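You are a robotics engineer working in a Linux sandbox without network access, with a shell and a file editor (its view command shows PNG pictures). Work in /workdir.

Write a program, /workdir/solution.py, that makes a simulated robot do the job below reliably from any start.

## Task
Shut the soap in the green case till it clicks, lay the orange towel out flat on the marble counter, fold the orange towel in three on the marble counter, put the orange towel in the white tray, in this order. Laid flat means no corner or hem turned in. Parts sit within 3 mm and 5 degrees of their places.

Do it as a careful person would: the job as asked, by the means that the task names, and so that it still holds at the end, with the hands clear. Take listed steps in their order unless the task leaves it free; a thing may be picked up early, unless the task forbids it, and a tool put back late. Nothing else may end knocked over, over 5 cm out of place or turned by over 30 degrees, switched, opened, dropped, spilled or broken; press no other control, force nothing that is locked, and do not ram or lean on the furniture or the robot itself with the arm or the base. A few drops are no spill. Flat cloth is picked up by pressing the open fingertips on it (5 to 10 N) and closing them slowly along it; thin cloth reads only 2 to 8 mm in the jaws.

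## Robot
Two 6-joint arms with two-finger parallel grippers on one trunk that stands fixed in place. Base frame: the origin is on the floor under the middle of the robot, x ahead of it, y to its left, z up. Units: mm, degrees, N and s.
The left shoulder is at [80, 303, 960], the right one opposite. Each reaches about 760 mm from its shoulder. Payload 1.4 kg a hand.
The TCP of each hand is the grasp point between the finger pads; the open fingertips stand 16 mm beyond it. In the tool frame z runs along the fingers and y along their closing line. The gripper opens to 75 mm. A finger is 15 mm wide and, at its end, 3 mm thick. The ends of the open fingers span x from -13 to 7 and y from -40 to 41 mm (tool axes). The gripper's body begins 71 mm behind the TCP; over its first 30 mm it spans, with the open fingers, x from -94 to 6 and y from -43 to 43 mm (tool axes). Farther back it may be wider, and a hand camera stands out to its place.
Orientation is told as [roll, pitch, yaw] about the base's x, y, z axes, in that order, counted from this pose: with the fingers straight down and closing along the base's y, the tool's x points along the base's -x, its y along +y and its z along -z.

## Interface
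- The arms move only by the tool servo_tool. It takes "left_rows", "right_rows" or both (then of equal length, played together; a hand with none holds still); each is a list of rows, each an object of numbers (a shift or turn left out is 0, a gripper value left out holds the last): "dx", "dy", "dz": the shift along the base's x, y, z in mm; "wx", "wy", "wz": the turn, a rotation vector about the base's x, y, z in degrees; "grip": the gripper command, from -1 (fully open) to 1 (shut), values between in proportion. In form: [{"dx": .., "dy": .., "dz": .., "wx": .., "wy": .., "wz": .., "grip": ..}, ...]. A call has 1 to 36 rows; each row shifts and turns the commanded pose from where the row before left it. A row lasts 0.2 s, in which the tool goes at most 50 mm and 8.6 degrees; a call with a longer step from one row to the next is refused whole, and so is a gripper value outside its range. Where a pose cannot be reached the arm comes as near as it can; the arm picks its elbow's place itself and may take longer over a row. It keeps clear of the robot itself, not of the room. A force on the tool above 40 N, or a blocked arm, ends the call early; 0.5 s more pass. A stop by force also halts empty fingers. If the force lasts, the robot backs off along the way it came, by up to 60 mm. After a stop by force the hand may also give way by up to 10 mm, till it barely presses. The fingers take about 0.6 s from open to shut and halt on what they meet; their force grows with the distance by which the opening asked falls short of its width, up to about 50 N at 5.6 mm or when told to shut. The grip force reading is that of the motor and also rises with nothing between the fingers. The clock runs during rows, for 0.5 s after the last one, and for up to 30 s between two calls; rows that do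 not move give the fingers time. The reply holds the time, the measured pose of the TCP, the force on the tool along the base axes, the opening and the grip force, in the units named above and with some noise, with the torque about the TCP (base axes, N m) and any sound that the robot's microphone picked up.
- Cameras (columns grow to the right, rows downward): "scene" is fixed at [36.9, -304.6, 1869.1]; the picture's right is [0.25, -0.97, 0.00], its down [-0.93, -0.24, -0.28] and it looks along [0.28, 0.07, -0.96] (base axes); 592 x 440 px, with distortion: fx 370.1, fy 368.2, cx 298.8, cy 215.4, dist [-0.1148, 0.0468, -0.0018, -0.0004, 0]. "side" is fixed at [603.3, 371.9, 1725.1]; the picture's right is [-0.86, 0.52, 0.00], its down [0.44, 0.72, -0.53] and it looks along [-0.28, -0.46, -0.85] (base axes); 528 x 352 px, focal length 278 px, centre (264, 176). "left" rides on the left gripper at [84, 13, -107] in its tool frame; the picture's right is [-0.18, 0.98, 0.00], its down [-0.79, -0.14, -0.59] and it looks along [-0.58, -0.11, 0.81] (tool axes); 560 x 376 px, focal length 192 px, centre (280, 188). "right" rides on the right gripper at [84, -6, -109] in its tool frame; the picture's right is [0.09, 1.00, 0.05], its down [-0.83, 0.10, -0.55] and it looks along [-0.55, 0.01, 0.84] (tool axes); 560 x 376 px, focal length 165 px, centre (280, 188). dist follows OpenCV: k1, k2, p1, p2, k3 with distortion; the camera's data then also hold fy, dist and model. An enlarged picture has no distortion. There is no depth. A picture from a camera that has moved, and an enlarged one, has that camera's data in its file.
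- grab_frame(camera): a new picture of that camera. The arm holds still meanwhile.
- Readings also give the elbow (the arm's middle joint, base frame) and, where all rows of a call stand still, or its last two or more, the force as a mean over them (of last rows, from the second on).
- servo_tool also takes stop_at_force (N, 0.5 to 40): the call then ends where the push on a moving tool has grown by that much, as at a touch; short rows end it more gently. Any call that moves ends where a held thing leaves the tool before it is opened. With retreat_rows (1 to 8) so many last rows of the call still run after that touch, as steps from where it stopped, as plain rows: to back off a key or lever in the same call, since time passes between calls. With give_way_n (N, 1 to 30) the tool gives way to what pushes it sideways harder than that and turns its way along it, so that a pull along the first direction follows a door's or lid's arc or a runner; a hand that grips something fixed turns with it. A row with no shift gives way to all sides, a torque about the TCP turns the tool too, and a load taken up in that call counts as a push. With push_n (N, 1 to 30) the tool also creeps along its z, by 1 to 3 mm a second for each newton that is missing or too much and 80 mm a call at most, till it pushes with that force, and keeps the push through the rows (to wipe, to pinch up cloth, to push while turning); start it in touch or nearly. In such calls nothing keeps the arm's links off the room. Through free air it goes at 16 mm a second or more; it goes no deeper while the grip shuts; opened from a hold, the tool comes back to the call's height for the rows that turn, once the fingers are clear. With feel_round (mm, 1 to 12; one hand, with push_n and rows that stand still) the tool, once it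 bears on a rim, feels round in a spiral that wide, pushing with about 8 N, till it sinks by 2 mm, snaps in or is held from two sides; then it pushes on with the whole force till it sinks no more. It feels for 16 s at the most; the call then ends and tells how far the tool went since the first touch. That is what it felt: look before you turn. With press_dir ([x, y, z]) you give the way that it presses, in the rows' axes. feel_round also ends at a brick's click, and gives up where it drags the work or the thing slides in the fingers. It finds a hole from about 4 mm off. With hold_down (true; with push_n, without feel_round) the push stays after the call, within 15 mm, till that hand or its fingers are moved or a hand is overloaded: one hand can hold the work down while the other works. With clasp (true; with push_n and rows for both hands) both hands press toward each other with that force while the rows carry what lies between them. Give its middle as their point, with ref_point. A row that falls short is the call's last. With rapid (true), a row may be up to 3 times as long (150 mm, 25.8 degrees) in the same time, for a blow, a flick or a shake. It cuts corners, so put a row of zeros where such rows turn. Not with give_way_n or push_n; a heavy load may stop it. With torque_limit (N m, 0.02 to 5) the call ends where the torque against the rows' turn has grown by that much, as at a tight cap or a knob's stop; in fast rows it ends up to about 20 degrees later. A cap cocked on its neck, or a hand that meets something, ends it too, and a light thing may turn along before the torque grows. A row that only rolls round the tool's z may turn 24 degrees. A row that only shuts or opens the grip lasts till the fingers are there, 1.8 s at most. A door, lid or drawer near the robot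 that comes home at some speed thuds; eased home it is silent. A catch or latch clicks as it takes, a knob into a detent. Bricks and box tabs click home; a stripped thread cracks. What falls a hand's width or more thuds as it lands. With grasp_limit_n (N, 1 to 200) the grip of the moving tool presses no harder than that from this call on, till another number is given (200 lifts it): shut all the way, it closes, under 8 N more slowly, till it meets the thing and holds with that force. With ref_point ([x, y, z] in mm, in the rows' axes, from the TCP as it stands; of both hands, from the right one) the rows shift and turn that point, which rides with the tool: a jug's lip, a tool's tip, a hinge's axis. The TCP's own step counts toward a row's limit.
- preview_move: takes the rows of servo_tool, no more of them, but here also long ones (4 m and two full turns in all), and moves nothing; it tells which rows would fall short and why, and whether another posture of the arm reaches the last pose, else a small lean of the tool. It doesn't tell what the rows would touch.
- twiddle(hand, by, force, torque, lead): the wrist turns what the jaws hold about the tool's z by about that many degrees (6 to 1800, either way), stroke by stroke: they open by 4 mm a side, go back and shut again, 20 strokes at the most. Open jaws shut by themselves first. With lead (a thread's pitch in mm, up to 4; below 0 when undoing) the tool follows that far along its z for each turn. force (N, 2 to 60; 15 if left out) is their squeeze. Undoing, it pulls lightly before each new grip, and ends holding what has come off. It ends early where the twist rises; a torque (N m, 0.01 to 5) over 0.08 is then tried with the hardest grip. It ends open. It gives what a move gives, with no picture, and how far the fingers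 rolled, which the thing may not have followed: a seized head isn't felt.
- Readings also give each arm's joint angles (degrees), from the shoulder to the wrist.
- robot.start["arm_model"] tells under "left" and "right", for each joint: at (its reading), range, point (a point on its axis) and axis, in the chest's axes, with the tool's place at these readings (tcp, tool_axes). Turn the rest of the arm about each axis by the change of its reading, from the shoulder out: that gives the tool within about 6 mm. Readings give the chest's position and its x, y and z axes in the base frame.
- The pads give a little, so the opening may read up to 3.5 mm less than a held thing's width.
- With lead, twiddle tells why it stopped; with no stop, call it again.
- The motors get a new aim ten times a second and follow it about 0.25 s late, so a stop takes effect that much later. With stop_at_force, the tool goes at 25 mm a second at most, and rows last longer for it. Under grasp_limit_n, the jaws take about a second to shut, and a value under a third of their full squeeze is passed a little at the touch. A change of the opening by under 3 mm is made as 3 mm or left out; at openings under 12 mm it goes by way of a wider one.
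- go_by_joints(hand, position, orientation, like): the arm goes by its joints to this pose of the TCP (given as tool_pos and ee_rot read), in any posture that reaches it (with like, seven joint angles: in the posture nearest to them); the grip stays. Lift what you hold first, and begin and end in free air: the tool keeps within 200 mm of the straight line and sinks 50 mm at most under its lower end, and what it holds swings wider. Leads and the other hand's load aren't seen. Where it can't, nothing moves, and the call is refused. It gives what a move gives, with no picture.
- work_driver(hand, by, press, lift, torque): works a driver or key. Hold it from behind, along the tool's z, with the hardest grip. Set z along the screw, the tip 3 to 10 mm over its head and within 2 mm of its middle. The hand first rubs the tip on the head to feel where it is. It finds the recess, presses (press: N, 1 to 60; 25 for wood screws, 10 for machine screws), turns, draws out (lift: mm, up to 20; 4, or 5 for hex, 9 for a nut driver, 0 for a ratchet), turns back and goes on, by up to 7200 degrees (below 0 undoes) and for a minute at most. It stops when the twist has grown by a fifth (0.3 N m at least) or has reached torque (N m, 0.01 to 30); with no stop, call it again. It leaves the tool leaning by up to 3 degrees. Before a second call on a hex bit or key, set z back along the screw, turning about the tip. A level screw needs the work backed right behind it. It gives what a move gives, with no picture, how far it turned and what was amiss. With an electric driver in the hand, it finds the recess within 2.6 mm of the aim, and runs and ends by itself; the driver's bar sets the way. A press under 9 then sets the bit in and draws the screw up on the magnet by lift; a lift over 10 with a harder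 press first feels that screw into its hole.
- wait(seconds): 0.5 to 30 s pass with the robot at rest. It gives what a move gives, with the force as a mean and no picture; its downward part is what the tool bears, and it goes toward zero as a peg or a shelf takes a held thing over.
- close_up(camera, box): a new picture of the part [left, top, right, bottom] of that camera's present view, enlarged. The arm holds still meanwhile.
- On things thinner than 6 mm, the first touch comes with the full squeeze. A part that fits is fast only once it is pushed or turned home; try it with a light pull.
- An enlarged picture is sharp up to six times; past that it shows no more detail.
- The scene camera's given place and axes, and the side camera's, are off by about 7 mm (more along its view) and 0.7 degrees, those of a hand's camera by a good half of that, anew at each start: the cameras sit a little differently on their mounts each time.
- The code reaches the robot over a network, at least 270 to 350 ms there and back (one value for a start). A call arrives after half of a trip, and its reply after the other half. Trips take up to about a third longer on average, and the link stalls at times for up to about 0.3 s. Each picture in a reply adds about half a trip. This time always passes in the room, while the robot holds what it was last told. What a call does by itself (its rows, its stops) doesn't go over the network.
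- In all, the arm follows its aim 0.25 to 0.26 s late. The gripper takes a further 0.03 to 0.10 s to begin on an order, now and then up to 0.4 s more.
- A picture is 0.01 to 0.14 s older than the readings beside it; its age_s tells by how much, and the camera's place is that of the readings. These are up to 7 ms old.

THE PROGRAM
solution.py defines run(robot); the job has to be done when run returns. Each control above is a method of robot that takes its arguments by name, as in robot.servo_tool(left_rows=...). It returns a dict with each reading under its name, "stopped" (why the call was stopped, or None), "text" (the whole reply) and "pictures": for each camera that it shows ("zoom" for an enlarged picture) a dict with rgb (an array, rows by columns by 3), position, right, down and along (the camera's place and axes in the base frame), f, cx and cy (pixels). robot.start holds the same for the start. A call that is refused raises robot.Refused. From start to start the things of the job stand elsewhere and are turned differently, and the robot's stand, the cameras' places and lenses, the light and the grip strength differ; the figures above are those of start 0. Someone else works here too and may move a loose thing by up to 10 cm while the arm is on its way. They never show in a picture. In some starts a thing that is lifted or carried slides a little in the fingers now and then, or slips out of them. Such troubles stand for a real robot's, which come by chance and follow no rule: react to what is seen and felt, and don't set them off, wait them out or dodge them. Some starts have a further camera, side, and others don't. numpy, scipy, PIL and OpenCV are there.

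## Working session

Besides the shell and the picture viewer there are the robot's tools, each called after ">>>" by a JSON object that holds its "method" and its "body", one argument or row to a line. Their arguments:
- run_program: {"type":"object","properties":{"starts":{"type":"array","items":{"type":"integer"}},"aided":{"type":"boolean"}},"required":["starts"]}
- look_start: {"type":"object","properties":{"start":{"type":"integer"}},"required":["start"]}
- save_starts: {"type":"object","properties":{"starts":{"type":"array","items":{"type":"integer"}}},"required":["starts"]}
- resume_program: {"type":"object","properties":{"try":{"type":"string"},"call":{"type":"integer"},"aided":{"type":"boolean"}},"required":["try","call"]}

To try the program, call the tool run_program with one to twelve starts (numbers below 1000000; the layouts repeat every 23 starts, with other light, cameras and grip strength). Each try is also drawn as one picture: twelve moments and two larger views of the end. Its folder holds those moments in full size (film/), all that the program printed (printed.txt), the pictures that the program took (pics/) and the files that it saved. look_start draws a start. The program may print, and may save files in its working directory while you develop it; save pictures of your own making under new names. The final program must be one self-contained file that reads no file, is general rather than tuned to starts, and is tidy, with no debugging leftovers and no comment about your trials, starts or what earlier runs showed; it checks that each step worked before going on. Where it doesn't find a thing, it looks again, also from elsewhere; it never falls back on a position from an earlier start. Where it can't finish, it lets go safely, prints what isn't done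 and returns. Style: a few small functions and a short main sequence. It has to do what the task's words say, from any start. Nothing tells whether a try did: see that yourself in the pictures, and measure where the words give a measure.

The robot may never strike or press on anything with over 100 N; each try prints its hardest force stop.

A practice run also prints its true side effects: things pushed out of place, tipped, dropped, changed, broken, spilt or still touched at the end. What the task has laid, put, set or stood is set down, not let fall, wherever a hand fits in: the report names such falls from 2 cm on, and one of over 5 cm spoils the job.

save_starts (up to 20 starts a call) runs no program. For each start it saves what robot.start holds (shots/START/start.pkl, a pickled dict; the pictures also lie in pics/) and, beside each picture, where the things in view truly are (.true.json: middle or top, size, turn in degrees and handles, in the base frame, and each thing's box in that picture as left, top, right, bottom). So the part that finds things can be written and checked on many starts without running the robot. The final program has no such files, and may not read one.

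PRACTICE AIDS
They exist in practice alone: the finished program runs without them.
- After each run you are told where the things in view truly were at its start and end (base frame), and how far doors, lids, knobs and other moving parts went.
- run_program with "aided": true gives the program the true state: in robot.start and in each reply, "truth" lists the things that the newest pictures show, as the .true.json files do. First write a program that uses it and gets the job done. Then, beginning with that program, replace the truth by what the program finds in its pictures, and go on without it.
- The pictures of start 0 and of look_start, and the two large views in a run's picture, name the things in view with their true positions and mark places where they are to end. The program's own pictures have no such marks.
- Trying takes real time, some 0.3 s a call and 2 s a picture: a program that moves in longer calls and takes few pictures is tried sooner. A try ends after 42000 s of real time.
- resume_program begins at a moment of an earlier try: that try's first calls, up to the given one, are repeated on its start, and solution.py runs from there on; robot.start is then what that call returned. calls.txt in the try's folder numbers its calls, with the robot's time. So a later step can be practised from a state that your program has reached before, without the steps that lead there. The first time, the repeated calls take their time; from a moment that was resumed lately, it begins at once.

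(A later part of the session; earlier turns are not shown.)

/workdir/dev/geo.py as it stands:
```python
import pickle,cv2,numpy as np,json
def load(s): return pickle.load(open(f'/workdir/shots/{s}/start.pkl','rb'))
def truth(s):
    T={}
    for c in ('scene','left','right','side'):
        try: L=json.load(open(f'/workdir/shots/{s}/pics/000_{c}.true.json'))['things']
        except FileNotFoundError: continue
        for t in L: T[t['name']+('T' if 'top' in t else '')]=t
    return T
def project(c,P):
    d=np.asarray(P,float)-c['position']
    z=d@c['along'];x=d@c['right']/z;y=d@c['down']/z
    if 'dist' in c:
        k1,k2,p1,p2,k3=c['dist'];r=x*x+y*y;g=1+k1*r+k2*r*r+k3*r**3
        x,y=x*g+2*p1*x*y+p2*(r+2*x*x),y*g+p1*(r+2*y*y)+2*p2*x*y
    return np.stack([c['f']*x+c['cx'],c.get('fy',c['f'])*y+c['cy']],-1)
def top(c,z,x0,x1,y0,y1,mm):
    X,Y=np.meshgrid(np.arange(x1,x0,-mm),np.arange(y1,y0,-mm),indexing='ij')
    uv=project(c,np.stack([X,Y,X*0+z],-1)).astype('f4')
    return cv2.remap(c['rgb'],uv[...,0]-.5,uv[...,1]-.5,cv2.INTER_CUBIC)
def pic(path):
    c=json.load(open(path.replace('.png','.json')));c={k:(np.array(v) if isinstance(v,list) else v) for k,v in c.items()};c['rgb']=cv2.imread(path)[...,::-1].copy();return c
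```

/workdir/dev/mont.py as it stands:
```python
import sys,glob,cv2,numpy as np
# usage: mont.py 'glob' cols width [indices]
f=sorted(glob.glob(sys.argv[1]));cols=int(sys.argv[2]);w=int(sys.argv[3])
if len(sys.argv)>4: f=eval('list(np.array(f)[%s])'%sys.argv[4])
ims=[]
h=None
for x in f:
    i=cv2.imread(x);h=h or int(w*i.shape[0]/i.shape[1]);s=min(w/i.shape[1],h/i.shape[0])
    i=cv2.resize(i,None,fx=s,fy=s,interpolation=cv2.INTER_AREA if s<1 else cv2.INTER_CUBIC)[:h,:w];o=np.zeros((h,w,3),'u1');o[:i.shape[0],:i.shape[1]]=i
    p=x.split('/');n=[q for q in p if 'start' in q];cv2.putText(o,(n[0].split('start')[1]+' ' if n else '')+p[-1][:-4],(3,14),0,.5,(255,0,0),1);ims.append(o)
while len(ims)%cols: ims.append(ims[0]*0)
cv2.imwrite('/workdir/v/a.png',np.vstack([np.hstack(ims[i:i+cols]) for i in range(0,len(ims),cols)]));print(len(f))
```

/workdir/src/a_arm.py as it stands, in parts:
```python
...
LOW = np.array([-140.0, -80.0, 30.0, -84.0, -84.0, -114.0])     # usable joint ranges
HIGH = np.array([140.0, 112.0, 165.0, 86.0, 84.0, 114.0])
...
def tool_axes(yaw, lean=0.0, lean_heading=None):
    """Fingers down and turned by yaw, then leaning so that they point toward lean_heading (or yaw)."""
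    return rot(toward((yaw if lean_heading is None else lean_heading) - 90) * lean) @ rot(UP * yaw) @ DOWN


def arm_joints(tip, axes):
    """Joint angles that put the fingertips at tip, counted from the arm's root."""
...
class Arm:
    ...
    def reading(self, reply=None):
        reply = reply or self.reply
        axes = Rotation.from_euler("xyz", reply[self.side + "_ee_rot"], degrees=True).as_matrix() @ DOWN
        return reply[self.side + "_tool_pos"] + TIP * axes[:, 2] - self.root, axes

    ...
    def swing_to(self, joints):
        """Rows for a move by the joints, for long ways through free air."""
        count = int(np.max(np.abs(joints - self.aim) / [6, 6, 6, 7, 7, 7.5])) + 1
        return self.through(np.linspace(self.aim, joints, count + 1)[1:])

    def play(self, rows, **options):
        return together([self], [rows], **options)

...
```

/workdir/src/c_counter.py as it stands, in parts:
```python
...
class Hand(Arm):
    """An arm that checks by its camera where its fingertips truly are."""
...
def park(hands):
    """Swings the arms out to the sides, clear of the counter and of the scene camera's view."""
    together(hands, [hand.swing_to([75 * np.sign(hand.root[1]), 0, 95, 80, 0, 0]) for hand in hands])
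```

View /workdir/v/a.png

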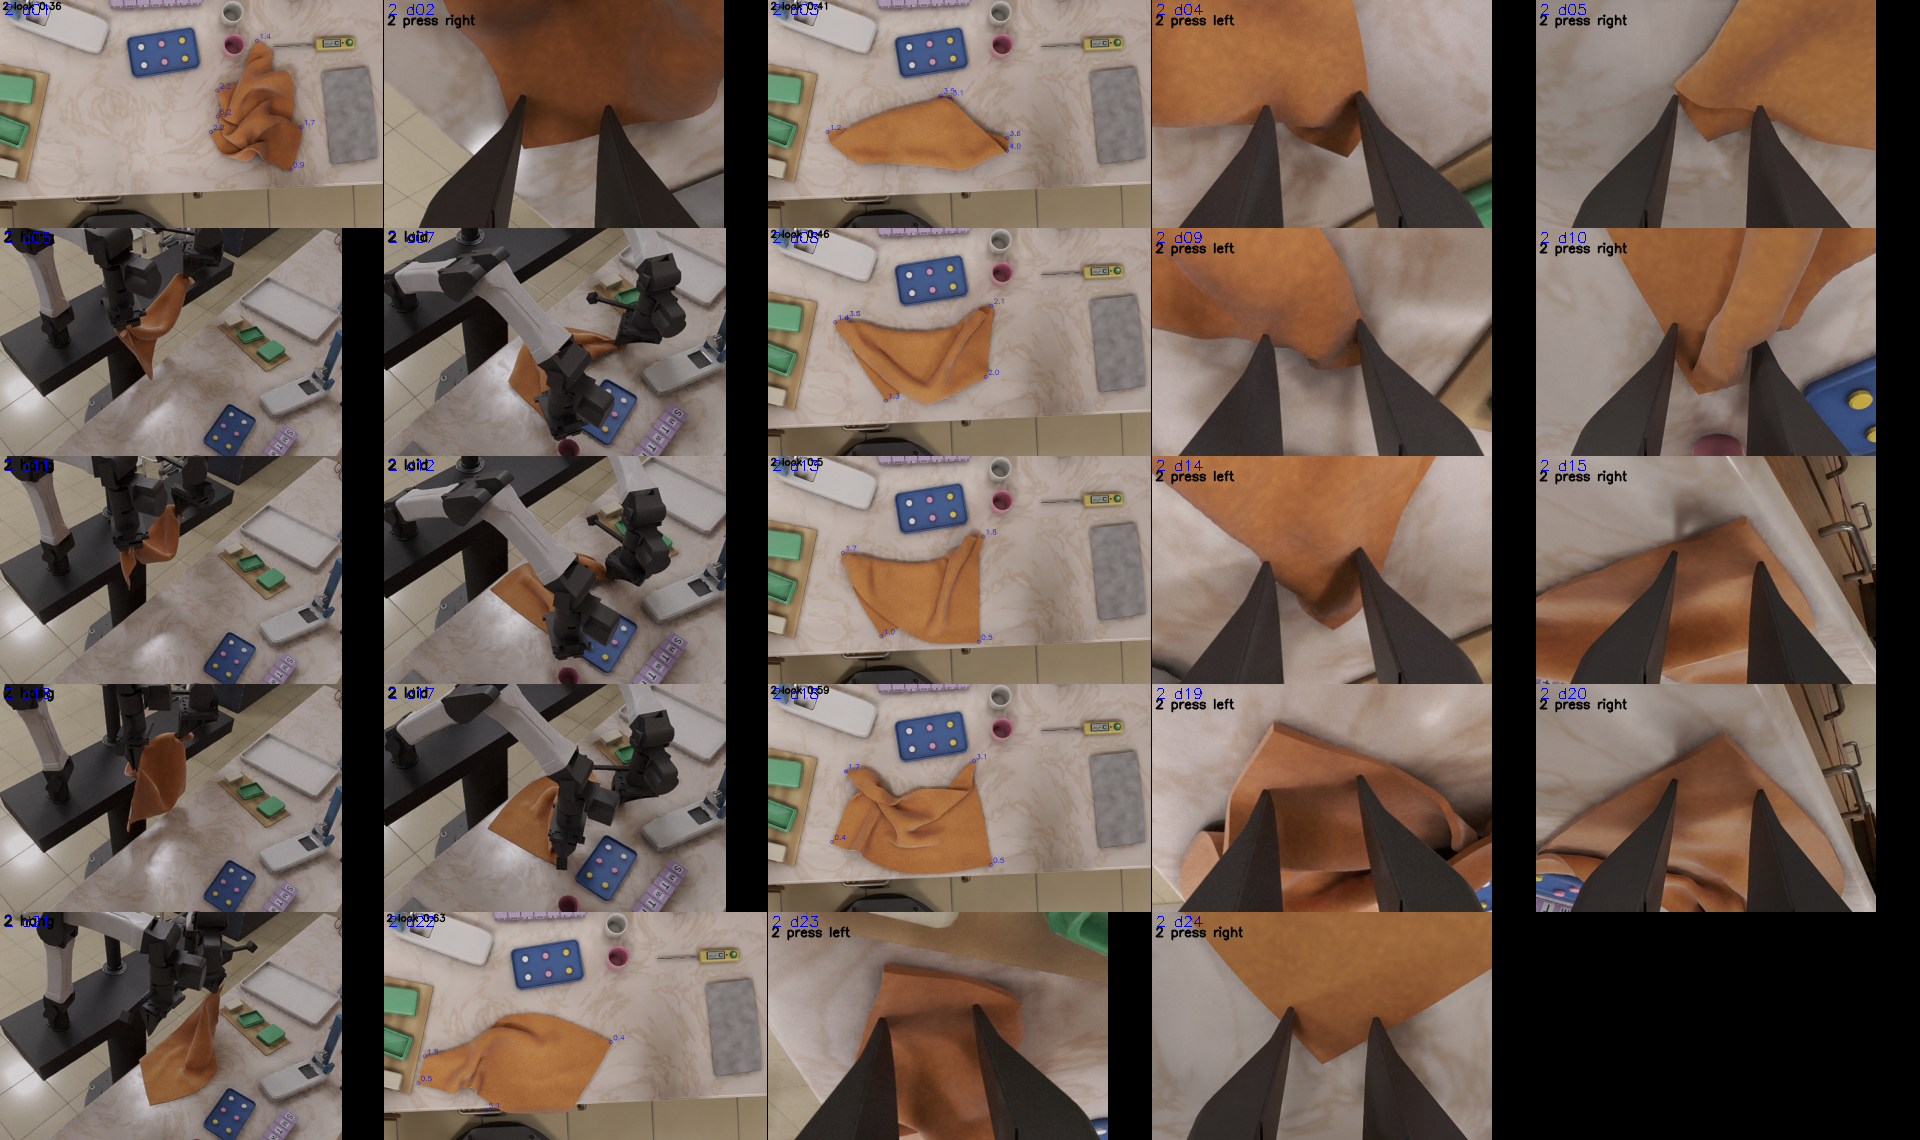

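```bash
cd /workdir && for s in 1 12 13 14; do echo == $s; grep -E "pinch|stopped|LOOK|\|" runs/019_start$s/log.txt | cut -c1-130; done; python dev/mont.py 'runs/019_start13/d*.png' 5 384
```

```text
== 1
LOOK d1 31810 0.33 812.0 [[138, -360, -4], [264, -434, -4], [349, -428, -1], [89, -522, -1]]
  pinch right at [ 128. -393.] yaw 79 lean 0 err [ 2.6 -0.9  9.7] 11.1 c0 34 w 7.0
LOOK d3 32027 0.33 817.0 [[143, -12, -4], [172, -169, -5], [183, -269, -4], [12, -154, -4]]
  pinch left at [100. -30.] yaw -39 lean 20 err [ 4.6 -6.1 17.5] 9.9 c0 47 w 6.2
  pinch right at [ 191. -238.] yaw 3 lean 40 err [11.2  3.1 10.4] 7.5 c2 32 w 2.9
192 2 | 208 4 | 224 7 | 240 12 | 256 20 | 
LOOK d8 46765 0.48 803.0 [[183, 67, -4], [7, -190, -4], [212, -235, -3], [64, -54, -4]]
  pinch left at [194.  35.] yaw -61 lean 20 err [ 4.5 -3.8  8.7] 6.0 c0 34 w 4.6
  pinch right at [  41. -185.] yaw 10 lean 20 err [4.  2.4 6.2] 15.5 c1 34 w 0.0
LOOK d11 47330 0.49 803.0 [[187, 74, 3], [13, -188, -2], [212, -235, -3], [64, -53, -3]]
  pinch left at [203.  34.] yaw -121 lean 10 err [ 1.7 -1.9  8.9] 7.5 c0 43 w 5.5
  pinch right at [  44. -185.] yaw 0 lean 20 err [4.  2.2 6.3] 14.6 c1 31 w 0.0
LOOK d14 47892 0.49 803.0 [[203, 66, -5], [12, -189, -1], [212, -235, -3], [64, -53, -3]]
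  pinch left at [206.  26.] yaw -100 lean 20 err [ 3.2 -2.8 10.1] 6.9 c0 41 w 6.6
  pinch right at [  45. -189.] yaw 10 lean 20 err [7.4 1.  6.5] 13.0 c1 33 w 1.8
stopped: stopped in row 3 (right hand): the held thing left the tool; the commanded 
LOOK d17 52944 0.54 809.0 [[202, 89, 44], [6, -191, -1], [212, -235, -3], [67, -55, -5]]
  pinch right at [  44. -188.] yaw 10 lean 20 err [ 6.2 -0.   6. ] 13.7 c1 38 w 3.5
== 12
LOOK d1 32288 0.33 812.0 [[128, -290, -6], [220, -406, -6], [289, -447, -1], [10, -433, -5]]
  pinch right at [  42. -426.] yaw 17 lean 20 err [3.1 0.1 6.1] 5.8 c3 32 w 3.7
stopped: stopped in row 6 (right hand): the held thing left the tool; the commanded 
LOOK d3 37162 0.38 812.0 [[82, -298, -6], [220, -406, -6], [293, -443, -3], [19, -507, -6]]
  pinch right at [  39. -479.] yaw -131 lean 0 err [0.1 0.4 5. ] 7.1 c3 34 w 3.7
LOOK d5 48058 0.5 784.0 [[152, -56, -6], [59, -364, -6], [163, -270, -6], [86, 59, -6]]
  pinch right at [107.  32.] yaw 153 lean 0 err [ 0.6 -1.2  7.7] 5.7 c3 34 w 7.7
LOOK d7 41351 0.43 796.0 [[99, -75, -6], [65, -330, 5], [195, -266, 0], [115, 87, -6]]
  pinch right at [125.  58.] yaw -7 lean 20 err [ 0.2 -1.3  8.1] 5.2 c3 31 w 5.4
LOOK d9 46363 0.49 804.0 [[167, -49, -6], [116, -323, -6], [103, -268, 39], [105, 94, -3]]
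  pinch left at [103.  66.] yaw 82 lean 5 err [ 2.3 -0.1  3.6] 5.7 c3 29 w 4.1
  pinch right at [ 165. -230.] yaw 8 lean 10 err [-0.   0.1  8.3] 7.1 c2 72 w 7.4
268 -3 | 284 -6 | 300 -4 | 316 -4 | 332 -1 | 348 2 | 364 5 | 380 11 | 396 20 | 
LOOK d14 35613 0.4 797.0 [[120, -110, -6], [119, -361, -6], [254, -281, -4], [210, 77, -2]]
  pinch left at [217.  50.] yaw -64 lean 25 err [ 1.1 -0.   5.8] 6.0 c3 28 w 4.6
  pinch right at [ 214. -306.] yaw -31 lean 20 err [4.7 1.1 9.5] 5.0 c2 46 w 2.8
321 -3 | 337 1 | 353 1 | 369 7 | 385 5 | 401 16 | 
== 13
LOOK d1 32086 0.33 812.0 [[109, -239, -3], [216, -340, -3], [299, -351, 0], [12, -388, -2]]
  pinch right at [  59. -379.] yaw 20 lean 20 err [ 3.2 -1.   5.9] 10.3 c3 48 w 1.2
stopped: stopped in row 3 (right hand): the held thing left the tool; the commanded 
LOOK d3 32652 0.34 811.0 [[109, -239, -3], [216, -340, -3], [300, -349, 0], [16, -402, -1]]
  pinch right at [  68. -391.] yaw -132 lean 0 err [0.3 1.2 3.7] 8.6 c3 53 w 3.9
LOOK d5 27064 0.29 811.0 [[120, -6, -3], [130, -155, -4], [159, -210, 20], [90, 119, 26]]
  pinch right at [91. 78.] yaw 163 lean 0 err [1.7 2.  8.3] 6.4 c3 41 w 8.2
LOOK d7 32677 0.34 804.0 [[49, 10, -3], [132, -200, -4], [97, -230, 15], [152, 101, -3]]
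  pinch right at [138.  96.] yaw -15 lean 10 err [ 0.7  0.6 12.2] 5.9 c3 15 w 0.4
LOOK d9 33633 0.36 803.0 [[49, 5, -3], [132, -200, -4], [107, -223, 12], [165, 99, -3]]
  pinch left at [147.  98.] yaw 2 lean 0 err [2.9 0.8 4.5] 4.9 c3 19 w 3.5
  pinch right at [ 167. -188.] yaw -8 lean 0 err [ 0.7 -0.9  7.5] 5.9 c1 37 w 3.9
stopped: stopped in row 6 (left hand): the held thing left the tool; the commanded p
LOOK d13 34898 0.36 795.0 [[47, -2, 0], [182, -241, -3], [74, -237, -3], [139, 117, 16]]
  pinch left at [174.  93.] yaw 35 lean 0 err [1.4 0.8 5.5] 6.5 c3 42 w 6.2
  pinch right at [ 119. -224.] yaw 19 lean 20 err [6.1 0.3 9.5] 10.9 c2 46 w 9.0
== 14
LOOK d1 34511 0.34 824.0 [[166, -276, 7], [248, -398, 6], [315, -440, 20], [29, -401, 8]]
  pinch right at [  46. -405.] yaw 8 lean 20 err [2.4 0.2 6.8] 10.7 c3 17 w 3.4
stopped: stopped in row 5 (right hand): the held thing left the tool; the commanded 
LOOK d3 37230 0.39 820.0 [[100, -290, 7], [240, -402, 6], [317, -428, 19], [-4, -420, 7]]
  pinch right at [  13. -408.] yaw -139 lean 0 err [-0.2  0.3  4.8] 9.2 c3 22 w 1.2
stopped: stopped in row 3 (right hand): the held thing left the tool; the commanded 
LOOK d5 37750 0.39 818.0 [[100, -290, 7], [240, -402, 6], [317, -428, 19], [-5, -423, 7]]
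  pinch right at [  16. -411.] yaw -139 lean 0 err [-0.3  0.1  4.8] 9.7 c3 24 w 1.1
stopped: stopped in row 3 (right hand): the held thing left the tool; the commanded 
LOOK d7 38038 0.39 818.0 [[100, -290, 7], [240, -402, 6], [317, -428, 19], [0, -433, 9]]
  pinch right at [  19. -416.] yaw -141 lean 0 err [-1.5  0.   4.7] 10.9 c3 26 w 0.0
LOOK d9 38188 0.4 817.0 [[100, -290, 7], [240, -402, 6], [317, -428, 19], [4, -434, 8]]
  pinch right at [  16. -417.] yaw -140 lean 0 err [-0.9 -0.2  5. ] 8.2 c3 21 w 3.9
LOOK d11 37640 0.39 824.0 [[138, 25, 6], [109, -286, 21], [162, -71, 6], [124, 120, 17]]
  pinch left at [120.  34.] yaw 45 lean 0 err [-0.1  0.9 11.3] 8.4 c0 21 w 8.5
  pinch right at [ 106. -260.] yaw -110 lean 0 err [-1.2 -1.4  5.7] 7.8 c1 27 w 1.3
stopped: stopped in row 3 (right hand): the held thing left the tool; the commanded 
17
```

View /workdir/v/a.png

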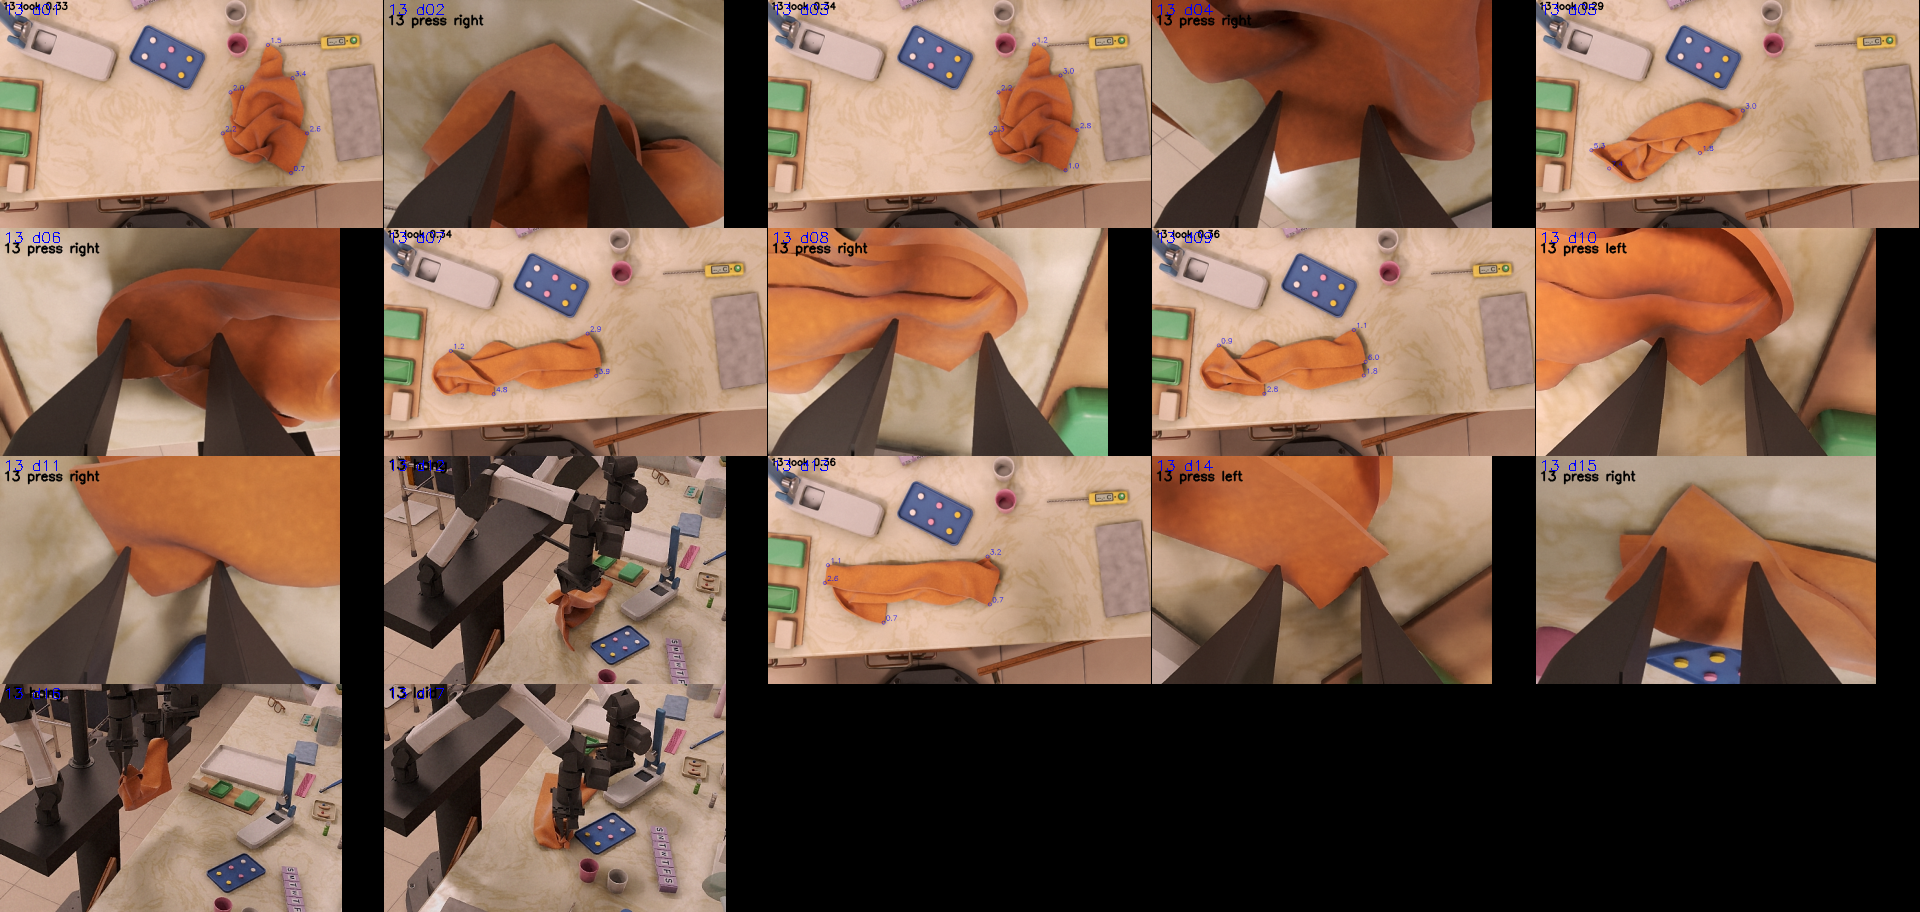

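```bash
cd /workdir && cat > dev/t9.py <<'E'
import sys; sys.path[:0]=['/workdir/dev','/workdir/src']
from geo import *
import numpy as np, dbg
o=[]
for s in range(40):
    T=truth(s);C=dbg.CF(T)
    r=[s]
    for n in('tablet counting tray','soap board'):
        t=T.get(n)
        if not t: r+=[None];continue
        a=np.radians(t['yaw']);u=np.array([np.cos(a),np.sin(a),0]);v=np.array([-u[1],u[0],0])
        P=C.inv([t['centre']+i*u*t['size'][0]/2+j*v*t['size'][1]/2 for i in(-1,1) for j in(-1,1)])+[157,0,0]
        r+=[P[P[:,0 if n[0]=='t' else 1].argmin()][:2].astype(int).tolist()]
    o.append(r)
print(o)
import pickle
rgb,vo,co,cy,t=pickle.load(open('/workdir/runs/019_start5/look04.pkl','rb'));print(t)
E
python dev/t9.py; grep -n "" runs/019_start5/calls.txt | sed -n '1,3p'; wc -l runs/019_start5/calls.txt; tail -3 runs/019_start5/calls.txt | cut -c1-200
```

```text
[[0, None, [28, -66]], [1, [215, -393], [270, -94]], [2, [250, -311], [267, -130]], [3, [259, -294], None], [4, [255, -296], [296, -96]], [5, [216, -340], [269, -83]], [6, None, [56, -65]], [7, [264, -296], [257, -80]], [8, [228, -322], [34, -83]], [9, [268, -295], [27, -66]], [10, [203, -376], [284, -93]], [11, [225, -409], None], [12, [256, -296], [50, -74]], [13, [212, -416], [258, -98]], [14, [254, -296], [275, -76]], [15, None, None], [16, [246, -443], [36, -64]], [17, [225, -326], [261, -101]], [18, [257, -445], [265, -100]], [19, [244, -314], [277, -78]], [20, [251, -284], [39, -117]], [21, None, [258, -114]], [22, [222, -340], [278, -75]], [23, [256, -296], None], [24, [213, -372], [270, -95]], [25, None, [267, -130]], [26, None, None], [27, None, [296, -95]], [28, [257, -296], [269, -83]], [29, None, None], [30, [263, -296], [256, -80]], [31, [227, -322], [34, -82]], [32, [268, -295], [27, -66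]], [33, [203, -376], [284, -93]], [34, [225, -409], None], [35, [238, -437], [51, -74]], [36, [256, -445], [259, -98]], [37, [261, -443], [277, -73]], [38, [260, -304], [38, -64]], [39, [255, -296], [36, -64]]]
{'name': 'orange towel', 'centre': [357.0, -175.0, 753.0], 'corners': [[305.0, 27.0, 698.0], [290.0, -362.0, 740.0], [452.0, -382.0, 773.0], [487.0, 5.0, 769.0]], 'top_z': 775.0, 'own_corners': [[305.0, 27.0, 698.0], [316.0, -357.0, 686.0], [452.0, -382.0, 773.0], [487.0, 5.0, 769.0]], 'lies_open': 0.7}
1:1 4.1 s servo_tool
2:2 4.5 s grab_frame
3:3 5.3 s close_up
168 runs/019_start5/calls.txt
166 321.8 s servo_tool
167 323.0 s servo_tool
168 324.7 s servo_tool
```

```bash
cd /workdir && ls runs/019_start5 | grep -v '^d[0-9]' ; cat runs/019_start5/log.txt | cut -c1-150 | sed -n '1,40p'; awk '{printf "%s:%s ", $1, substr($4,1,1)}' runs/019_start5/calls.txt
```

```text
calls.txt
film
film.png
log.txt
look01.pkl
look02.pkl
look03.pkl
look04.pkl
look05.pkl
look06.pkl
pics
printed.txt
solution.py
True [-3.1  1.2  1.9]
  sight left 170 [ -4.  -14.   -0.9] [ 1.4 -0.7  1.3]
True [ 0.2 -1.1 -3.5]
  sight right 229 [ -6.3 -20.7   3.5] [-0.6  1.5  2.1]
LOOK d1 32405 0.33 820.0 [[80, -317, 4], [222, -371, 4], [294, -335, 9], [67, -484, 7]]
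pair inf
  sight right 63 [ 3.6 -6.   0.4] [-0.   1.  -0.1]
  pinch right at [  77. -371.] yaw 83 lean 0 err [ 3.5 -2.8 10.3] 12.1 c0 54 w 3.0
LOOK d3 36072 0.37 818.0 [[111, 5, 8], [187, -173, 4], [199, -265, 4], [31, -199, 10]]
pair 5.1
  sight left 62 [ 2.7 -3.3  1. ] [-0.  -0.1 -0.1]
  pinch left at [108. -42.] yaw 70 lean 0 err [ 3.  -3.3 14.4] 9.2 c0 47 w 4.4
  sight right 80 [-0.3 -4.1 -4.3] [-0.6 -0.  -0.2]
  pinch right at [ 201. -255.] yaw 62 lean 40 err [ 5.2  1.1 10.5] 6.6 c2 12 w 3.3
198 2 | 214 2 | 230 2 | 246 3 | 262 7 | 278 12 | 294 20 | 

LOOK d8 56851 0.58 803.0 [[168, -8, 4], [22, -201, 4], [215, -350, 4], [24, -94, 7]]
pair 3.3
  sight left 50 [ 2.9  2.4 -1.4] [0.1 0.1 0.3]
  pinch left at [  62. -113.] yaw -156 lean 0 err [-10.1  21.4   7.9] 6.2 c3 41 w 3.0
  sight right 148 [0.1 9.6 4.7] [-0.1 -0.7  0.1]
  pinch right at [ 209. -339.] yaw -89 lean 0 err [-0.3 -3.3  6.8] 7.1 c2 14 w 4.1
236 -17 | 252 -14 | 268 -16 | 284 -12 | 300 -16 | 316 -13 | 332 0 | 348 -2 | 364 8 | 380 12 | 396 27 | 
stopped: stopped in row 2 (left hand): the force on the tool passed its limit at 56 
LOOK d12 66271 0.7 775.0 [[-13, 21, -67], [14, -362, -79], [151, -381, 8], [169, 6, 4]]
pair 2.1
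  sight left 64 [-2.1 -0.6  3.5] [-0.1 -0.1  0.1]
  pinch left at [143. -31.] yaw 43 lean 0 err [-1.2 -7.9  2.2] 25.2 c3 46 w 4.1
  sight right 151 [-3.7  1.2  0.6] [ 0.5 -0.4  0.1]
  pinch right at [ 124. -378.] yaw -55 lean 0 err [ 2.  -0.7  4.1] 6.5 c2 27 w 0.0
LOOK d15 65071 0.67 801.0 [[-4, 148, -28], [-12, -240, -90], [147, -256, 10], [172, 99, 10]]
pair 6.3
  sight right 173 [ 1.9 -0.1 -0.5] [-0.  -0.4 -0. ]
  pinch right at [ 124. -255.] yaw -57 lean 0 err [ 0.  -1.9  6.7] 6.5 c2 24 w 4.1
LOOK d17 48153 0.5 797.0 [[49, -445, 17], [148, -109, 4], [77, 20, 24], [101, -290, 4]]
pair 9.6
  sight right 102 [ 8.7 -8.2 -1.2] [-1.3 -0.1 -0.1]
  pinch right at [ 96. -40.] yaw 112 lean 0 err [2.6 2.2 9.5] 8.1 c2 63 w 4.1
1:s 2:g 3:c 4:c 5:c 6:s 7:c 8:g 9:s 10:s 11:c 12:g 13:s 14:s 15:c 16:c 17:c 18:g 19:s 20:g 21:s 22:s 23:s 24:c 25:s 26:s 27:s 28:s 29:s 30:s 31:s 32:s 33:c 34:c 35:c 36:g 37:s 38:g 39:s 40:s 41:s 42:c 43:s 44:s 45:g 46:s 47:s 48:c 49:s 50:s 51:s 52:s 53:s 54:s 55:s 56:s 57:s 58:s 59:s 60:c 61:s 62:s 63:s 64:c 65:s 66:s 67:s 68:c 69:c 70:c 71:g 72:s 73:s 74:g 75:s 76:s 77:s 78:s 79:c 80:s 81:s 82:g 83:s 84:s 85:c 86:s 87:s 88:s 89:s 90:s 91:s 92:s 93:s 94:s 95:s 96:s 97:s 98:s 99:s 100:s 101:c 102:s 103:s 104:s 105:s 106:s 107:s 108:s 109:c 110:c 111:c 112:g 113:s 114:g 115:s 116:s 117:s 118:s 119:c 120:s 121:s 122:g 123:s 124:s 125:s 126:s 127:c 128:s 129:s 130:s 131:s 132:c 133:c 134:c 135:g 136:s 137:g 138:s 139:s 140:s 141:c 142:s 143:s 144:s 145:s 146:s 147:s 148:s 149:s 150:c 151:c 152:c 153:g 154:s 155:s 156:g 157:s 158:s 159:s 160:s 161:c 162:s 163:s 164:s 165:s 166:s 167:s 168:s 
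```

```bash
cd /workdir && cat > solution.py <<'E'
import sys; sys.path[:0]=['/workdir/dev','/workdir/src']
from d_towel import *
from hooks import wrap
@wrap
def run(robot):
    print(robot.start['text'])
    L=Hand(robot,'left')
    print(arm_joints(*L.reading()))
    for j in robot.start.get('arm_model',{}).get('left',{}).get('joints',[]): print(j)
    r=robot.servo_tool(left_rows=[{'dz':10}]*3+[{}]);print(r['text'])
    print(robot.preview_move(left_rows=[{'dz':10}])['text'])
E
```

```text
(no output)
```

>>> {"method": "resume_program", "body": {
  "try": "019_start5",
  "call": 75
}}

```text
start 5: the program ran to its end; ended at 146 s after 2 calls; force stops 0; side effects: none; picture: runs/020_start5/film.png
truly, at the start (base frame, mm): green soap case middle [463.0, 137.0, 782.0], turned 6.0 degrees; small soap cake middle [373.0, 161.0, 783.0], turned -124.0 degrees; soap case lid middle [558.0, 140.0, 782.0], turned -164.0 degrees; orange towel middle [446.0, -393.0, 785.0], its own corners [[384.0, -315.0, 769.0], [524.0, -375.0, 769.0], [597.0, -343.0, 774.0], [364.0, -482.0, 772.0]], 33% lying open; marble counter top [483.0, 144.0, 766.0], turned -92.0 degrees; white tray top [509.0, 324.0, 770.0], turned -4.0 degrees; white tray middle [509.0, 324.0, 779.0], turned -4.0 degrees; tablet counting tray middle [615.0, -221.0, 771.0], turned -46.0 degrees; soap board middle [478.0, 122.0, 769.0], turned -5.0 degrees; tablet middle [632.0, -267.0, 773.0], turned 44.0 degrees; tablet middle [660.0, -239.0, 773.0], turned 44.0 degrees; medicine cup middle [608.0, -392.0, 787.0], turned -2.0 degrees
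truly, at the end (base frame, mm): green soap case middle [463.0, 137.0, 782.0], turned 6.0 degrees; small soap cake middle [373.0, 161.0, 783.0], turned -124.0 degrees; soap case lid middle [558.0, 140.0, 782.0], turned -164.0 degrees; orange towel middle [473.0, -137.0, 775.0], its own corners [[486.0, -10.0, 769.0], [331.0, -197.0, 769.0], [518.0, -354.0, 769.0], [338.0, -90.0, 772.0]], 58% lying open; marble counter top [483.0, 144.0, 766.0], turned -92.0 degrees; white tray top [509.0, 324.0, 770.0], turned -4.0 degrees; soap board middle [478.0, 122.0, 769.0], turned -5.0 degrees; tablet counting tray middle [615.0, -221.0, 771.0], turned -46.0 degrees; crusher lever middle [698.0, 88.0, 911.0], turned to 80.0 degrees (shut 0.0, open 80.0); top hearing drawer middle [470.0, -71.0, 584.0], slid to 35.8 (shut 0.0, open 380.0); tablet crusher middle [713.0, 16.0, 799.0], turned 12.0 degrees; tablet middle [632.0, -267.0, 773.0], turned 44.0 degrees; tablet middle [660.0, -239.0, 773.0], turned 44.0 degrees; white tray middle [509.0, 324.0, 779.0], turned -4.0 degrees; grey face flannel middle [442.0, -640.0, 772.0], its own corners [[544.0, -683.0, 769.0], [543.0, -682.0, 775.0], [345.0, -684.0, 775.0], [345.0, -688.0, 769.0]], 55% lying open; medicine cup middle [608.0, -392.0, 787.0], turned -2.0 degrees
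truly, parts that move: top hearing drawer slides from 0 (shut) to 380 (open) mm: 35.8 at the start, 35.8 to 35.8 on the way, 35.8 at the end; crusher lever turns from 0 (shut) to 80 (open) degrees: 80 at the start, 80 to 80 on the way, 80 at the end; tuesday lid turns from 0 (shut) to 115 (open) degrees: -0 at the start, -0 to -0 on the way, -0 at the end; wednesday lid turns from 0 (shut) to 115 (open) degrees: -0 at the start, -0 to -0 on the way, -0 at the end; sunday lid turns from 0 (shut) to 115 (open) degrees: -0 at the start, -0 to -0 on the way, -0 at the end; monday lid turns from 0 (shut) to 115 (open) degrees: -0 at the start, -0 to -0 on the way, -0 at the end; thursday lid turns from 0 (shut) to 115 (open) degrees: -0 at the start, -0 to -0 on the way, -0 at the end; saturday lid turns from 0 (shut) to 115 (open) degrees: -0 at the start, -0 to -0 on the way, -0 at the end
None
```

```bash
cd /workdir && cat runs/020*/log.txt | cut -c1-400
```

```text
time_s: 143.9
left_tool_pos: [402.3, -45.9, 872.6]
left_ee_rot: [-1.7, -0.7, -145.2]
left_contact_force: [9.7, -11.0, 1.5]
left_torque: [0.02, 0.12, -0.03]
left_gripper_width: 40.0
left_grasp_force: 0.0
left_joint angles: [50.3, 55.0, 0.0, 48.4, 78.4, 89.4, -95.0]
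left_elbow: [211.0, 117.9, 1112.0]
right_tool_pos: [120.9, -537.8, 1018.8]
right_ee_rot: [-0.4, -4.9, -75.1]
right_contact_force: [1.8, -3.7, 2.3]
right_torque: [-0.08, -0.02, 0.03]
right_gripper_width: 40.3
right_grasp_force: 0.1
right_joint angles: [-75.3, -0.1, 0.0, 95.2, 80.0, 90.4, -0.2]
right_elbow: [64.9, -319.1, 1223.9]
left joints allow a turn about the tool's z of: [20.0, -30.0]
chest position: [-0.1, 0.0, 959.8]
chest axes: [[1.0, 0.0, 0.0], [0.0, 1.0, 0.0], [0.0, 0.0, 1.0]]
[-50.3  55.   48.4  78.4  -0.6 -94.9]
time_s: 145.6
left_tool_pos: [402.8, -47.6, 905.5]
left_ee_rot: [-0.8, -0.6, -145.3]
left_contact_force: [-2.8, 4.3, -2.2]
left_torque: [-0.08, 0.03, -0.05]
left_gripper_width: 40.0
left_grasp_force: 0.1
left_joint angles: [50.3, 55.1, 0.0, 40.6, 85.2, 89.4, -95.0]
left_elbow: [210.8, 117.9, 1111.1]
right_tool_pos: [120.9, -537.8, 1018.8]
right_ee_rot: [-0.4, -4.9, -75.1]
right_contact_force: [1.9, -2.9, 2.2]
right_torque: [-0.03, -0.02, 0.07]
right_gripper_width: 40.3
right_grasp_force: 0.0
right_joint angles: [-75.3, -0.1, 0.0, 95.2, 80.0, 90.4, -0.2]
right_elbow: [64.9, -319.1, 1223.9]
left joints allow a turn about the tool's z of: [20.0, 0.0]
chest position: [-0.1, 0.0, 959.8]
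chest axes: [[1.0, 0.0, 0.0], [0.0, 1.0, 0.0], [0.0, 0.0, 1.0]]
every row is in reach
```

```bash
cd /workdir && cat > solution.py <<'E'
import sys; sys.path[:0]=['/workdir/dev','/workdir/src']
from d_towel import *
from hooks import wrap
@wrap
def run(robot):
    for side in('left','right'):
      h=Hand(robot,side)
      for sw in(0,-30,30):
        for w in(20,50,60,70,78,85):
            o=[]
            for sg in(-1,1):
                j=np.array([25*np.sign(h.root[1]),0,95,w,sw,80*sg]);h.play(h.swing_to(j)+h.swing_to(np.r_[j[:5],114*sg])+[{}]*2)
                o.append((arm_joints(*h.reading())-np.r_[j[:5],0]).round().astype(int).tolist())
            print(side,sw,w,o)
      park([h])
E
```

```text
(no output)
```

>>> {"method": "run_program", "body": {
  "starts": [5]
}}

```text
start 5: the program ran to its end; ended at 556 s after 78 calls; force stops 0; side effects: none; picture: runs/021_start5/film.png
truly, at the start (base frame, mm): green soap case middle [463.0, 137.0, 782.0], turned 6.0 degrees; small soap cake middle [373.0, 161.0, 783.0], turned -124.0 degrees; soap case lid middle [558.0, 140.0, 782.0], turned -164.0 degrees; orange towel middle [446.0, -393.0, 785.0], its own corners [[384.0, -315.0, 769.0], [524.0, -375.0, 769.0], [597.0, -343.0, 774.0], [364.0, -482.0, 772.0]], 33% lying open; marble counter top [483.0, 144.0, 766.0], turned -92.0 degrees; white tray top [509.0, 324.0, 770.0], turned -4.0 degrees; white tray middle [509.0, 324.0, 779.0], turned -4.0 degrees; tablet counting tray middle [615.0, -221.0, 771.0], turned -46.0 degrees; soap board middle [478.0, 122.0, 769.0], turned -5.0 degrees; tablet middle [632.0, -267.0, 773.0], turned 44.0 degrees; tablet middle [660.0, -239.0, 773.0], turned 44.0 degrees; medicine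 cup middle [608.0, -392.0, 787.0], turned -2.0 degrees
truly, at the end (base frame, mm): green soap case middle [463.0, 137.0, 782.0], turned 6.0 degrees; small soap cake middle [373.0, 161.0, 783.0], turned -124.0 degrees; soap case lid middle [558.0, 140.0, 782.0], turned -164.0 degrees; orange towel middle [446.0, -393.0, 785.0], its own corners [[384.0, -315.0, 769.0], [524.0, -375.0, 769.0], [597.0, -343.0, 774.0], [364.0, -482.0, 772.0]], 33% lying open; marble counter top [483.0, 144.0, 766.0], turned -92.0 degrees; white tray top [509.0, 324.0, 770.0], turned -4.0 degrees; grey face flannel middle [442.0, -640.0, 772.0], its own corners [[544.0, -683.0, 769.0], [543.0, -682.0, 775.0], [345.0, -684.0, 775.0], [345.0, -688.0, 769.0]], 55% lying open
truly, parts that move: crusher lever turns from 0 (shut) to 80 (open) degrees: 80 at the start, 80 to 80 on the way, 80 at the end
None
```

```bash
cd /workdir && cat runs/021*/log.txt | cut -c1-400
```

```text
left 0 20 [[0, 0, 0, 0, 0, -114], [0, 0, 0, 0, -1, 114]]
left 0 50 [[0, 0, 0, 0, -1, -114], [0, 0, 0, 1, -1, 114]]
left 0 60 [[0, -1, 0, 0, -1, -114], [0, -1, 0, 1, -1, 113]]
left 0 70 [[0, -1, 0, 1, -1, -114], [0, -1, 0, 1, -1, 114]]
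left 0 78 [[0, -1, 0, 0, -1, -114], [0, -1, 0, 0, -1, 114]]
left 0 85 [[0, -1, 0, 0, 0, -114], [0, -1, 0, 0, -1, 114]]
left -30 20 [[0, -1, 0, 0, 0, -114], [0, -1, 0, 0, -1, 114]]
left -30 50 [[0, -1, 0, 0, -1, -114], [0, -1, 0, 1, -1, 114]]
left -30 60 [[0, -1, 0, 0, -1, -114], [0, -1, 0, 1, 0, 114]]
left -30 70 [[0, -1, 0, 1, 0, -114], [0, -1, 0, 1, 0, 114]]
left -30 78 [[0, -1, -1, 0, -1, -114], [0, -1, -1, 1, -1, 114]]
left -30 85 [[0, -1, 0, 0, -1, -114], [0, -1, 0, 1, -1, 114]]
left 30 20 [[0, -1, -1, 0, 0, -114], [0, -1, 0, 0, 0, 114]]
left 30 50 [[0, -1, 0, 0, 1, -114], [0, -1, 0, 1, 0, 114]]
left 30 60 [[0, -1, 0, 0, 1, -114], [0, -1, 0, 1, 0, 114]]
left 30 70 [[0, -1, 0, 0, 0, -114], [0, -1, 0, 1, 0, 113]]
left 30 78 [[0, -1, 0, 0, 0, -114], [0, -1, -1, 1, 0, 114]]
left 30 85 [[0, -1, 0, 0, 0, -114], [0, -1, 0, 1, 0, 114]]
right 0 20 [[0, 0, 0, 0, 0, -114], [0, 0, 1, -1, -1, 114]]
right 0 50 [[0, 0, 1, 0, -1, -114], [0, 0, 1, 1, -1, 114]]
right 0 60 [[0, 0, 1, 0, -1, -114], [0, 0, 1, 1, -1, 114]]
right 0 70 [[0, -1, 1, 0, -1, -114], [0, -1, 1, 0, -1, 113]]
right 0 78 [[0, -1, 1, 1, -1, -114], [0, -1, 1, 1, -1, 114]]
right 0 85 [[0, -1, 1, 0, -1, -114], [0, -1, 1, 0, -1, 114]]
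right -30 20 [[0, -1, 1, 0, 0, -114], [0, -1, 1, -1, -1, 114]]
right -30 50 [[0, -1, 1, 1, -1, -114], [0, -1, 1, 1, -1, 114]]
right -30 60 [[0, -1, 0, 1, -1, -114], [0, -1, 1, 1, -1, 114]]
right -30 70 [[0, -1, 1, 1, -1, -114], [0, -1, 1, 1, -1, 114]]
right -30 78 [[0, -1, 1, 1, -1, -114], [0, -1, 1, 0, -1, 114]]
right -30 85 [[0, -1, 0, 1, 0, -114], [0, -1, 1, 0, -1, 114]]
right 30 20 [[-1, -1, 0, 1, 1, -114], [0, -1, 1, -1, 0, 114]]
right 30 50 [[0, -1, 0, 1, 1, -114], [0, -1, 1, 0, 0, 114]]
right 30 60 [[0, -1, 0, 1, 0, -114], [0, -1, 1, 0, 0, 114]]
right 30 70 [[0, -1, 0, 1, 0, -114], [0, -1, 1, 0, 0, 114]]
right 30 78 [[0, -1, 0, 1, 0, -113], [0, -1, 1, 0, 0, 114]]
right 30 85 [[0, -1, 1, 0, 0, -114], [-1, -1, 1, 0, 0, 115]]
```

```bash
cd /workdir && cat > solution.py <<'E'
import sys; sys.path[:0]=['/workdir/dev','/workdir/src']
from d_towel import *
def run(robot):
    print(robot.start['text'][:500]);print([l for l in robot.start['text'].split('\n') if not l.startswith(('left_','right_','chest'))])
E
python - <<'E'
import json
for f in sorted(__import__('glob').glob('/workdir/runs/019_start5/pics/*left.json')): print(f[-16:],end=' ')
E
```

```text
cs/000_left.json cs/009_left.json cs/046_left.json cs/091_left.json cs/137_left.json 
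```

>>> {"method": "resume_program", "body": {
  "try": "019_start5",
  "call": 73
}}

```text
start 5: the program ran to its end; ended at 142 s after 0 calls; force stops 0; side effects: none; picture: runs/022_start5/film.png
truly, at the start (base frame, mm): green soap case middle [463.0, 137.0, 782.0], turned 6.0 degrees; small soap cake middle [373.0, 161.0, 783.0], turned -124.0 degrees; soap case lid middle [558.0, 140.0, 782.0], turned -164.0 degrees; orange towel middle [446.0, -393.0, 785.0], its own corners [[384.0, -315.0, 769.0], [524.0, -375.0, 769.0], [597.0, -343.0, 774.0], [364.0, -482.0, 772.0]], 33% lying open; marble counter top [483.0, 144.0, 766.0], turned -92.0 degrees; white tray top [509.0, 324.0, 770.0], turned -4.0 degrees; white tray middle [509.0, 324.0, 779.0], turned -4.0 degrees; tablet counting tray middle [615.0, -221.0, 771.0], turned -46.0 degrees; soap board middle [478.0, 122.0, 769.0], turned -5.0 degrees; tablet middle [632.0, -267.0, 773.0], turned 44.0 degrees; tablet middle [660.0, -239.0, 773.0], turned 44.0 degrees; medicine cup middle [608.0, -392.0, 787.0], turned -2.0 degrees
truly, at the end (base frame, mm): green soap case middle [463.0, 137.0, 782.0], turned 6.0 degrees; small soap cake middle [373.0, 161.0, 783.0], turned -124.0 degrees; soap case lid middle [558.0, 140.0, 782.0], turned -164.0 degrees; orange towel middle [473.0, -137.0, 775.0], its own corners [[486.0, -10.0, 769.0], [331.0, -197.0, 769.0], [518.0, -354.0, 769.0], [338.0, -90.0, 772.0]], 58% lying open; marble counter top [483.0, 144.0, 766.0], turned -92.0 degrees; white tray top [509.0, 324.0, 770.0], turned -4.0 degrees; soap board middle [478.0, 122.0, 769.0], turned -5.0 degrees; tablet counting tray middle [615.0, -221.0, 771.0], turned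 -46.0 degrees; crusher lever middle [698.0, 88.0, 911.0], turned to 80.0 degrees (shut 0.0, open 80.0); tablet crusher middle [713.0, 16.0, 799.0], turned 12.0 degrees; top hearing drawer middle [470.0, -71.0, 584.0], slid to 35.8 (shut 0.0, open 380.0); tablet middle [632.0, -267.0, 773.0], turned 44.0 degrees; tablet middle [660.0, -239.0, 773.0], turned 44.0 degrees; white tray middle [509.0, 324.0, 779.0], turned -4.0 degrees; grey face flannel middle [442.0, -640.0, 772.0], its own corners [[544.0, -683.0, 769.0], [543.0, -682.0, 775.0], [345.0, -684.0, 775.0], [345.0, -688.0, 769.0]], 55% lying open; medicine cup middle [608.0, -392.0, 787.0], turned -2.0 degrees
truly, parts that move: top hearing drawer slides from 0 (shut) to 380 (open) mm: 35.8 at the start, 35.8 to 35.8 on the way, 35.8 at the end; crusher lever turns from 0 (shut) to 80 (open) degrees: 80 at the start, 80 to 80 on the way, 80 at the end; tuesday lid turns from 0 (shut) to 115 (open) degrees: -0 at the start, -0 to -0 on the way, -0 at the end; wednesday lid turns from 0 (shut) to 115 (open) degrees: -0 at the start, -0 to -0 on the way, -0 at the end; sunday lid turns from 0 (shut) to 115 (open) degrees: -0 at the start, -0 to -0 on the way, -0 at the end; monday lid turns from 0 (shut) to 115 (open) degrees: -0 at the start, -0 to -0 on the way, -0 at the end; thursday lid turns from 0 (shut) to 115 (open) degrees: -0 at the start, -0 to -0 on the way, -0 at the end; saturday lid turns from 0 (shut) to 115 (open) degrees: -0 at the start, -0 to -0 on the way, -0 at the end
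time_s: 142.1
left_tool_pos: [409.8, -42.7, 917.9]
left_ee_rot: [-0.1, -0.8, -145.0]
left_contact_force: [1.8, -2.8, 1.1]
left_torque: [0.02, 0.03, 0.13]
left_gripper_width: 40.0
left_grasp_force: 0.0
left_joint angles: [49.3, 55.2, 0.0, 37.6, 87.4, 89.3, -95.7]
left_elbow: [214.0, 120.9, 1111.0]
left hand out of reach, approached as far as the arm can: row 6 (row 6: joint 4 at its end (1 is at the shoulder); short by 9.0 mm and 2.0 degrees)
right_tool_pos: [120.9, -537.8, 1018.8]
right_ee_rot: 
['time_s: 142.1', 'left hand out of reach, approached as far as the arm can: row 6 (row 6: joint 4 at its end (1 is at the shoulder); short by 9.0 mm and 2.0 degrees)', "left joints allow a turn about the tool's z of: [20.0, 0.0]"]
```

```bash
cd /workdir && python - <<'E'
import sys; sys.path[:0]=['/workdir/dev','/workdir/src']
from geo import *
from a_arm import *
m=load(1)['arm_model']['left'];print([(j['range']) for j in (m['joints'] if 'joints' in m else m)])
for roll in(0,50,95):
  print('roll',roll)
  for h in(450,400,290,230,190,100,20):
    o=[]
    for r in(110,130,150,170,200,240,280,340,400,480,560,640,700,740):
        best=None
        for lean in range(0,91,2):
            j=arm_joints(np.array([r,0,h-195.]),tool_axes(roll,lean,0))
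            if min((j-LOW).min(),(HIGH-j).min())>1 and abs(j[0])<45: best=lean;break
        o.append('%3s'%('-' if best is None else best))
    print('%4d'%h,*o)
E
```

```text
Traceback (most recent call last):
  File "<stdin>", line 4, in <module>
TypeError: string indices must be integers, not 'str'
```

```bash
cd /workdir && python - <<'E'
import sys; sys.path[:0]=['/workdir/dev','/workdir/src']
from geo import *
from a_arm import *
m=load(1)['arm_model']['left'];print(m['range'])
rs=(110,130,150,170,200,240,280,340,400,480,560,640,700,740)
for roll in(0,50,95):
  print('roll',roll,rs)
  for h in(450,400,290,230,190,100,20):
    o=[]
    for r in rs:
        best=None
        for lean in range(0,91,2):
            j=arm_joints(np.array([r,0,h-195.]),tool_axes(roll,lean,0))
            if min((j-LOW).min(),(HIGH-j).min())>1 and abs(j[0])<45: best=lean;break
        o.append('%3s'%('-' if best is None else best))
    print('%4d'%h,*o)
E
```

```text
[[-148.0, 173.0], [-88.0, 118.0], [0.0, 0.0], [2.0, 175.0], [-88.0, 88.0], [2.0, 178.0], [-118.0, 118.0]]
roll 0 (110, 130, 150, 170, 200, 240, 280, 340, 400, 480, 560, 640, 700, 740)
 450   -   -  58  54  52  48  46  46  48  58  68  80   -   -
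 400   -  52  48  46  42  38  36  36  40  48  60  72  86   -
 290  32  26  22  18  16  14  14  16  20  28  42  58  70  80
 230  10   4   0   0   0   0   0   4  10  20  36  50  64  74
 190   0   0   0   0   0   0   0   0   4  14  30  46  60  70
 100   0   0   0   0   0   0   0   0   0   6  22  40  54  66
  20   0   0   0   0   0   0   0   0   0   2  18  36  52  64
roll 50 (110, 130, 150, 170, 200, 240, 280, 340, 400, 480, 560, 640, 700, 740)
 450   -   -   -   -  52  48  46  44  46  54  64  78   -   -
 400   -   -   -  48  42  38  36  34  36  44  56  70  82   -
 290   -  30  24  20  16  14  12  14  18  26  40  54  68  78
 230  12   6   2   0   0   0   0   2   8  16  32  48  60  72
 190   0   0   0   0   0   0   0   0   2  12  28  44  58  68
 100   0   0   0   0   0   0   0   0   0   2  20  36  52  64
  20   0   0   0   0   0   0   0   0   0   0  16  34  48  62
roll 95 (110, 130, 150, 170, 200, 240, 280, 340, 400, 480, 560, 640, 700, 740)
 450   -   -   -   -  52  46  42  40  42  48  58  70  84   -
 400   -   -   -   -  42  36  34  32  32  38  50  62  76  90
 290   -   -  30  22  18  14  12  12  14  20  32  48  60  72
 230   -  14   8   4   0   0   0   0   4  12  24  40  54  66
 190   0   0   0   0   0   0   0   0   0   6  20  36  50  62
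 100   0   0   0   0   0   0   0   0   0   0  12  30  44  56
  20   -   0   0   0   0   0   0   0   0   0   8  26  42  56
```

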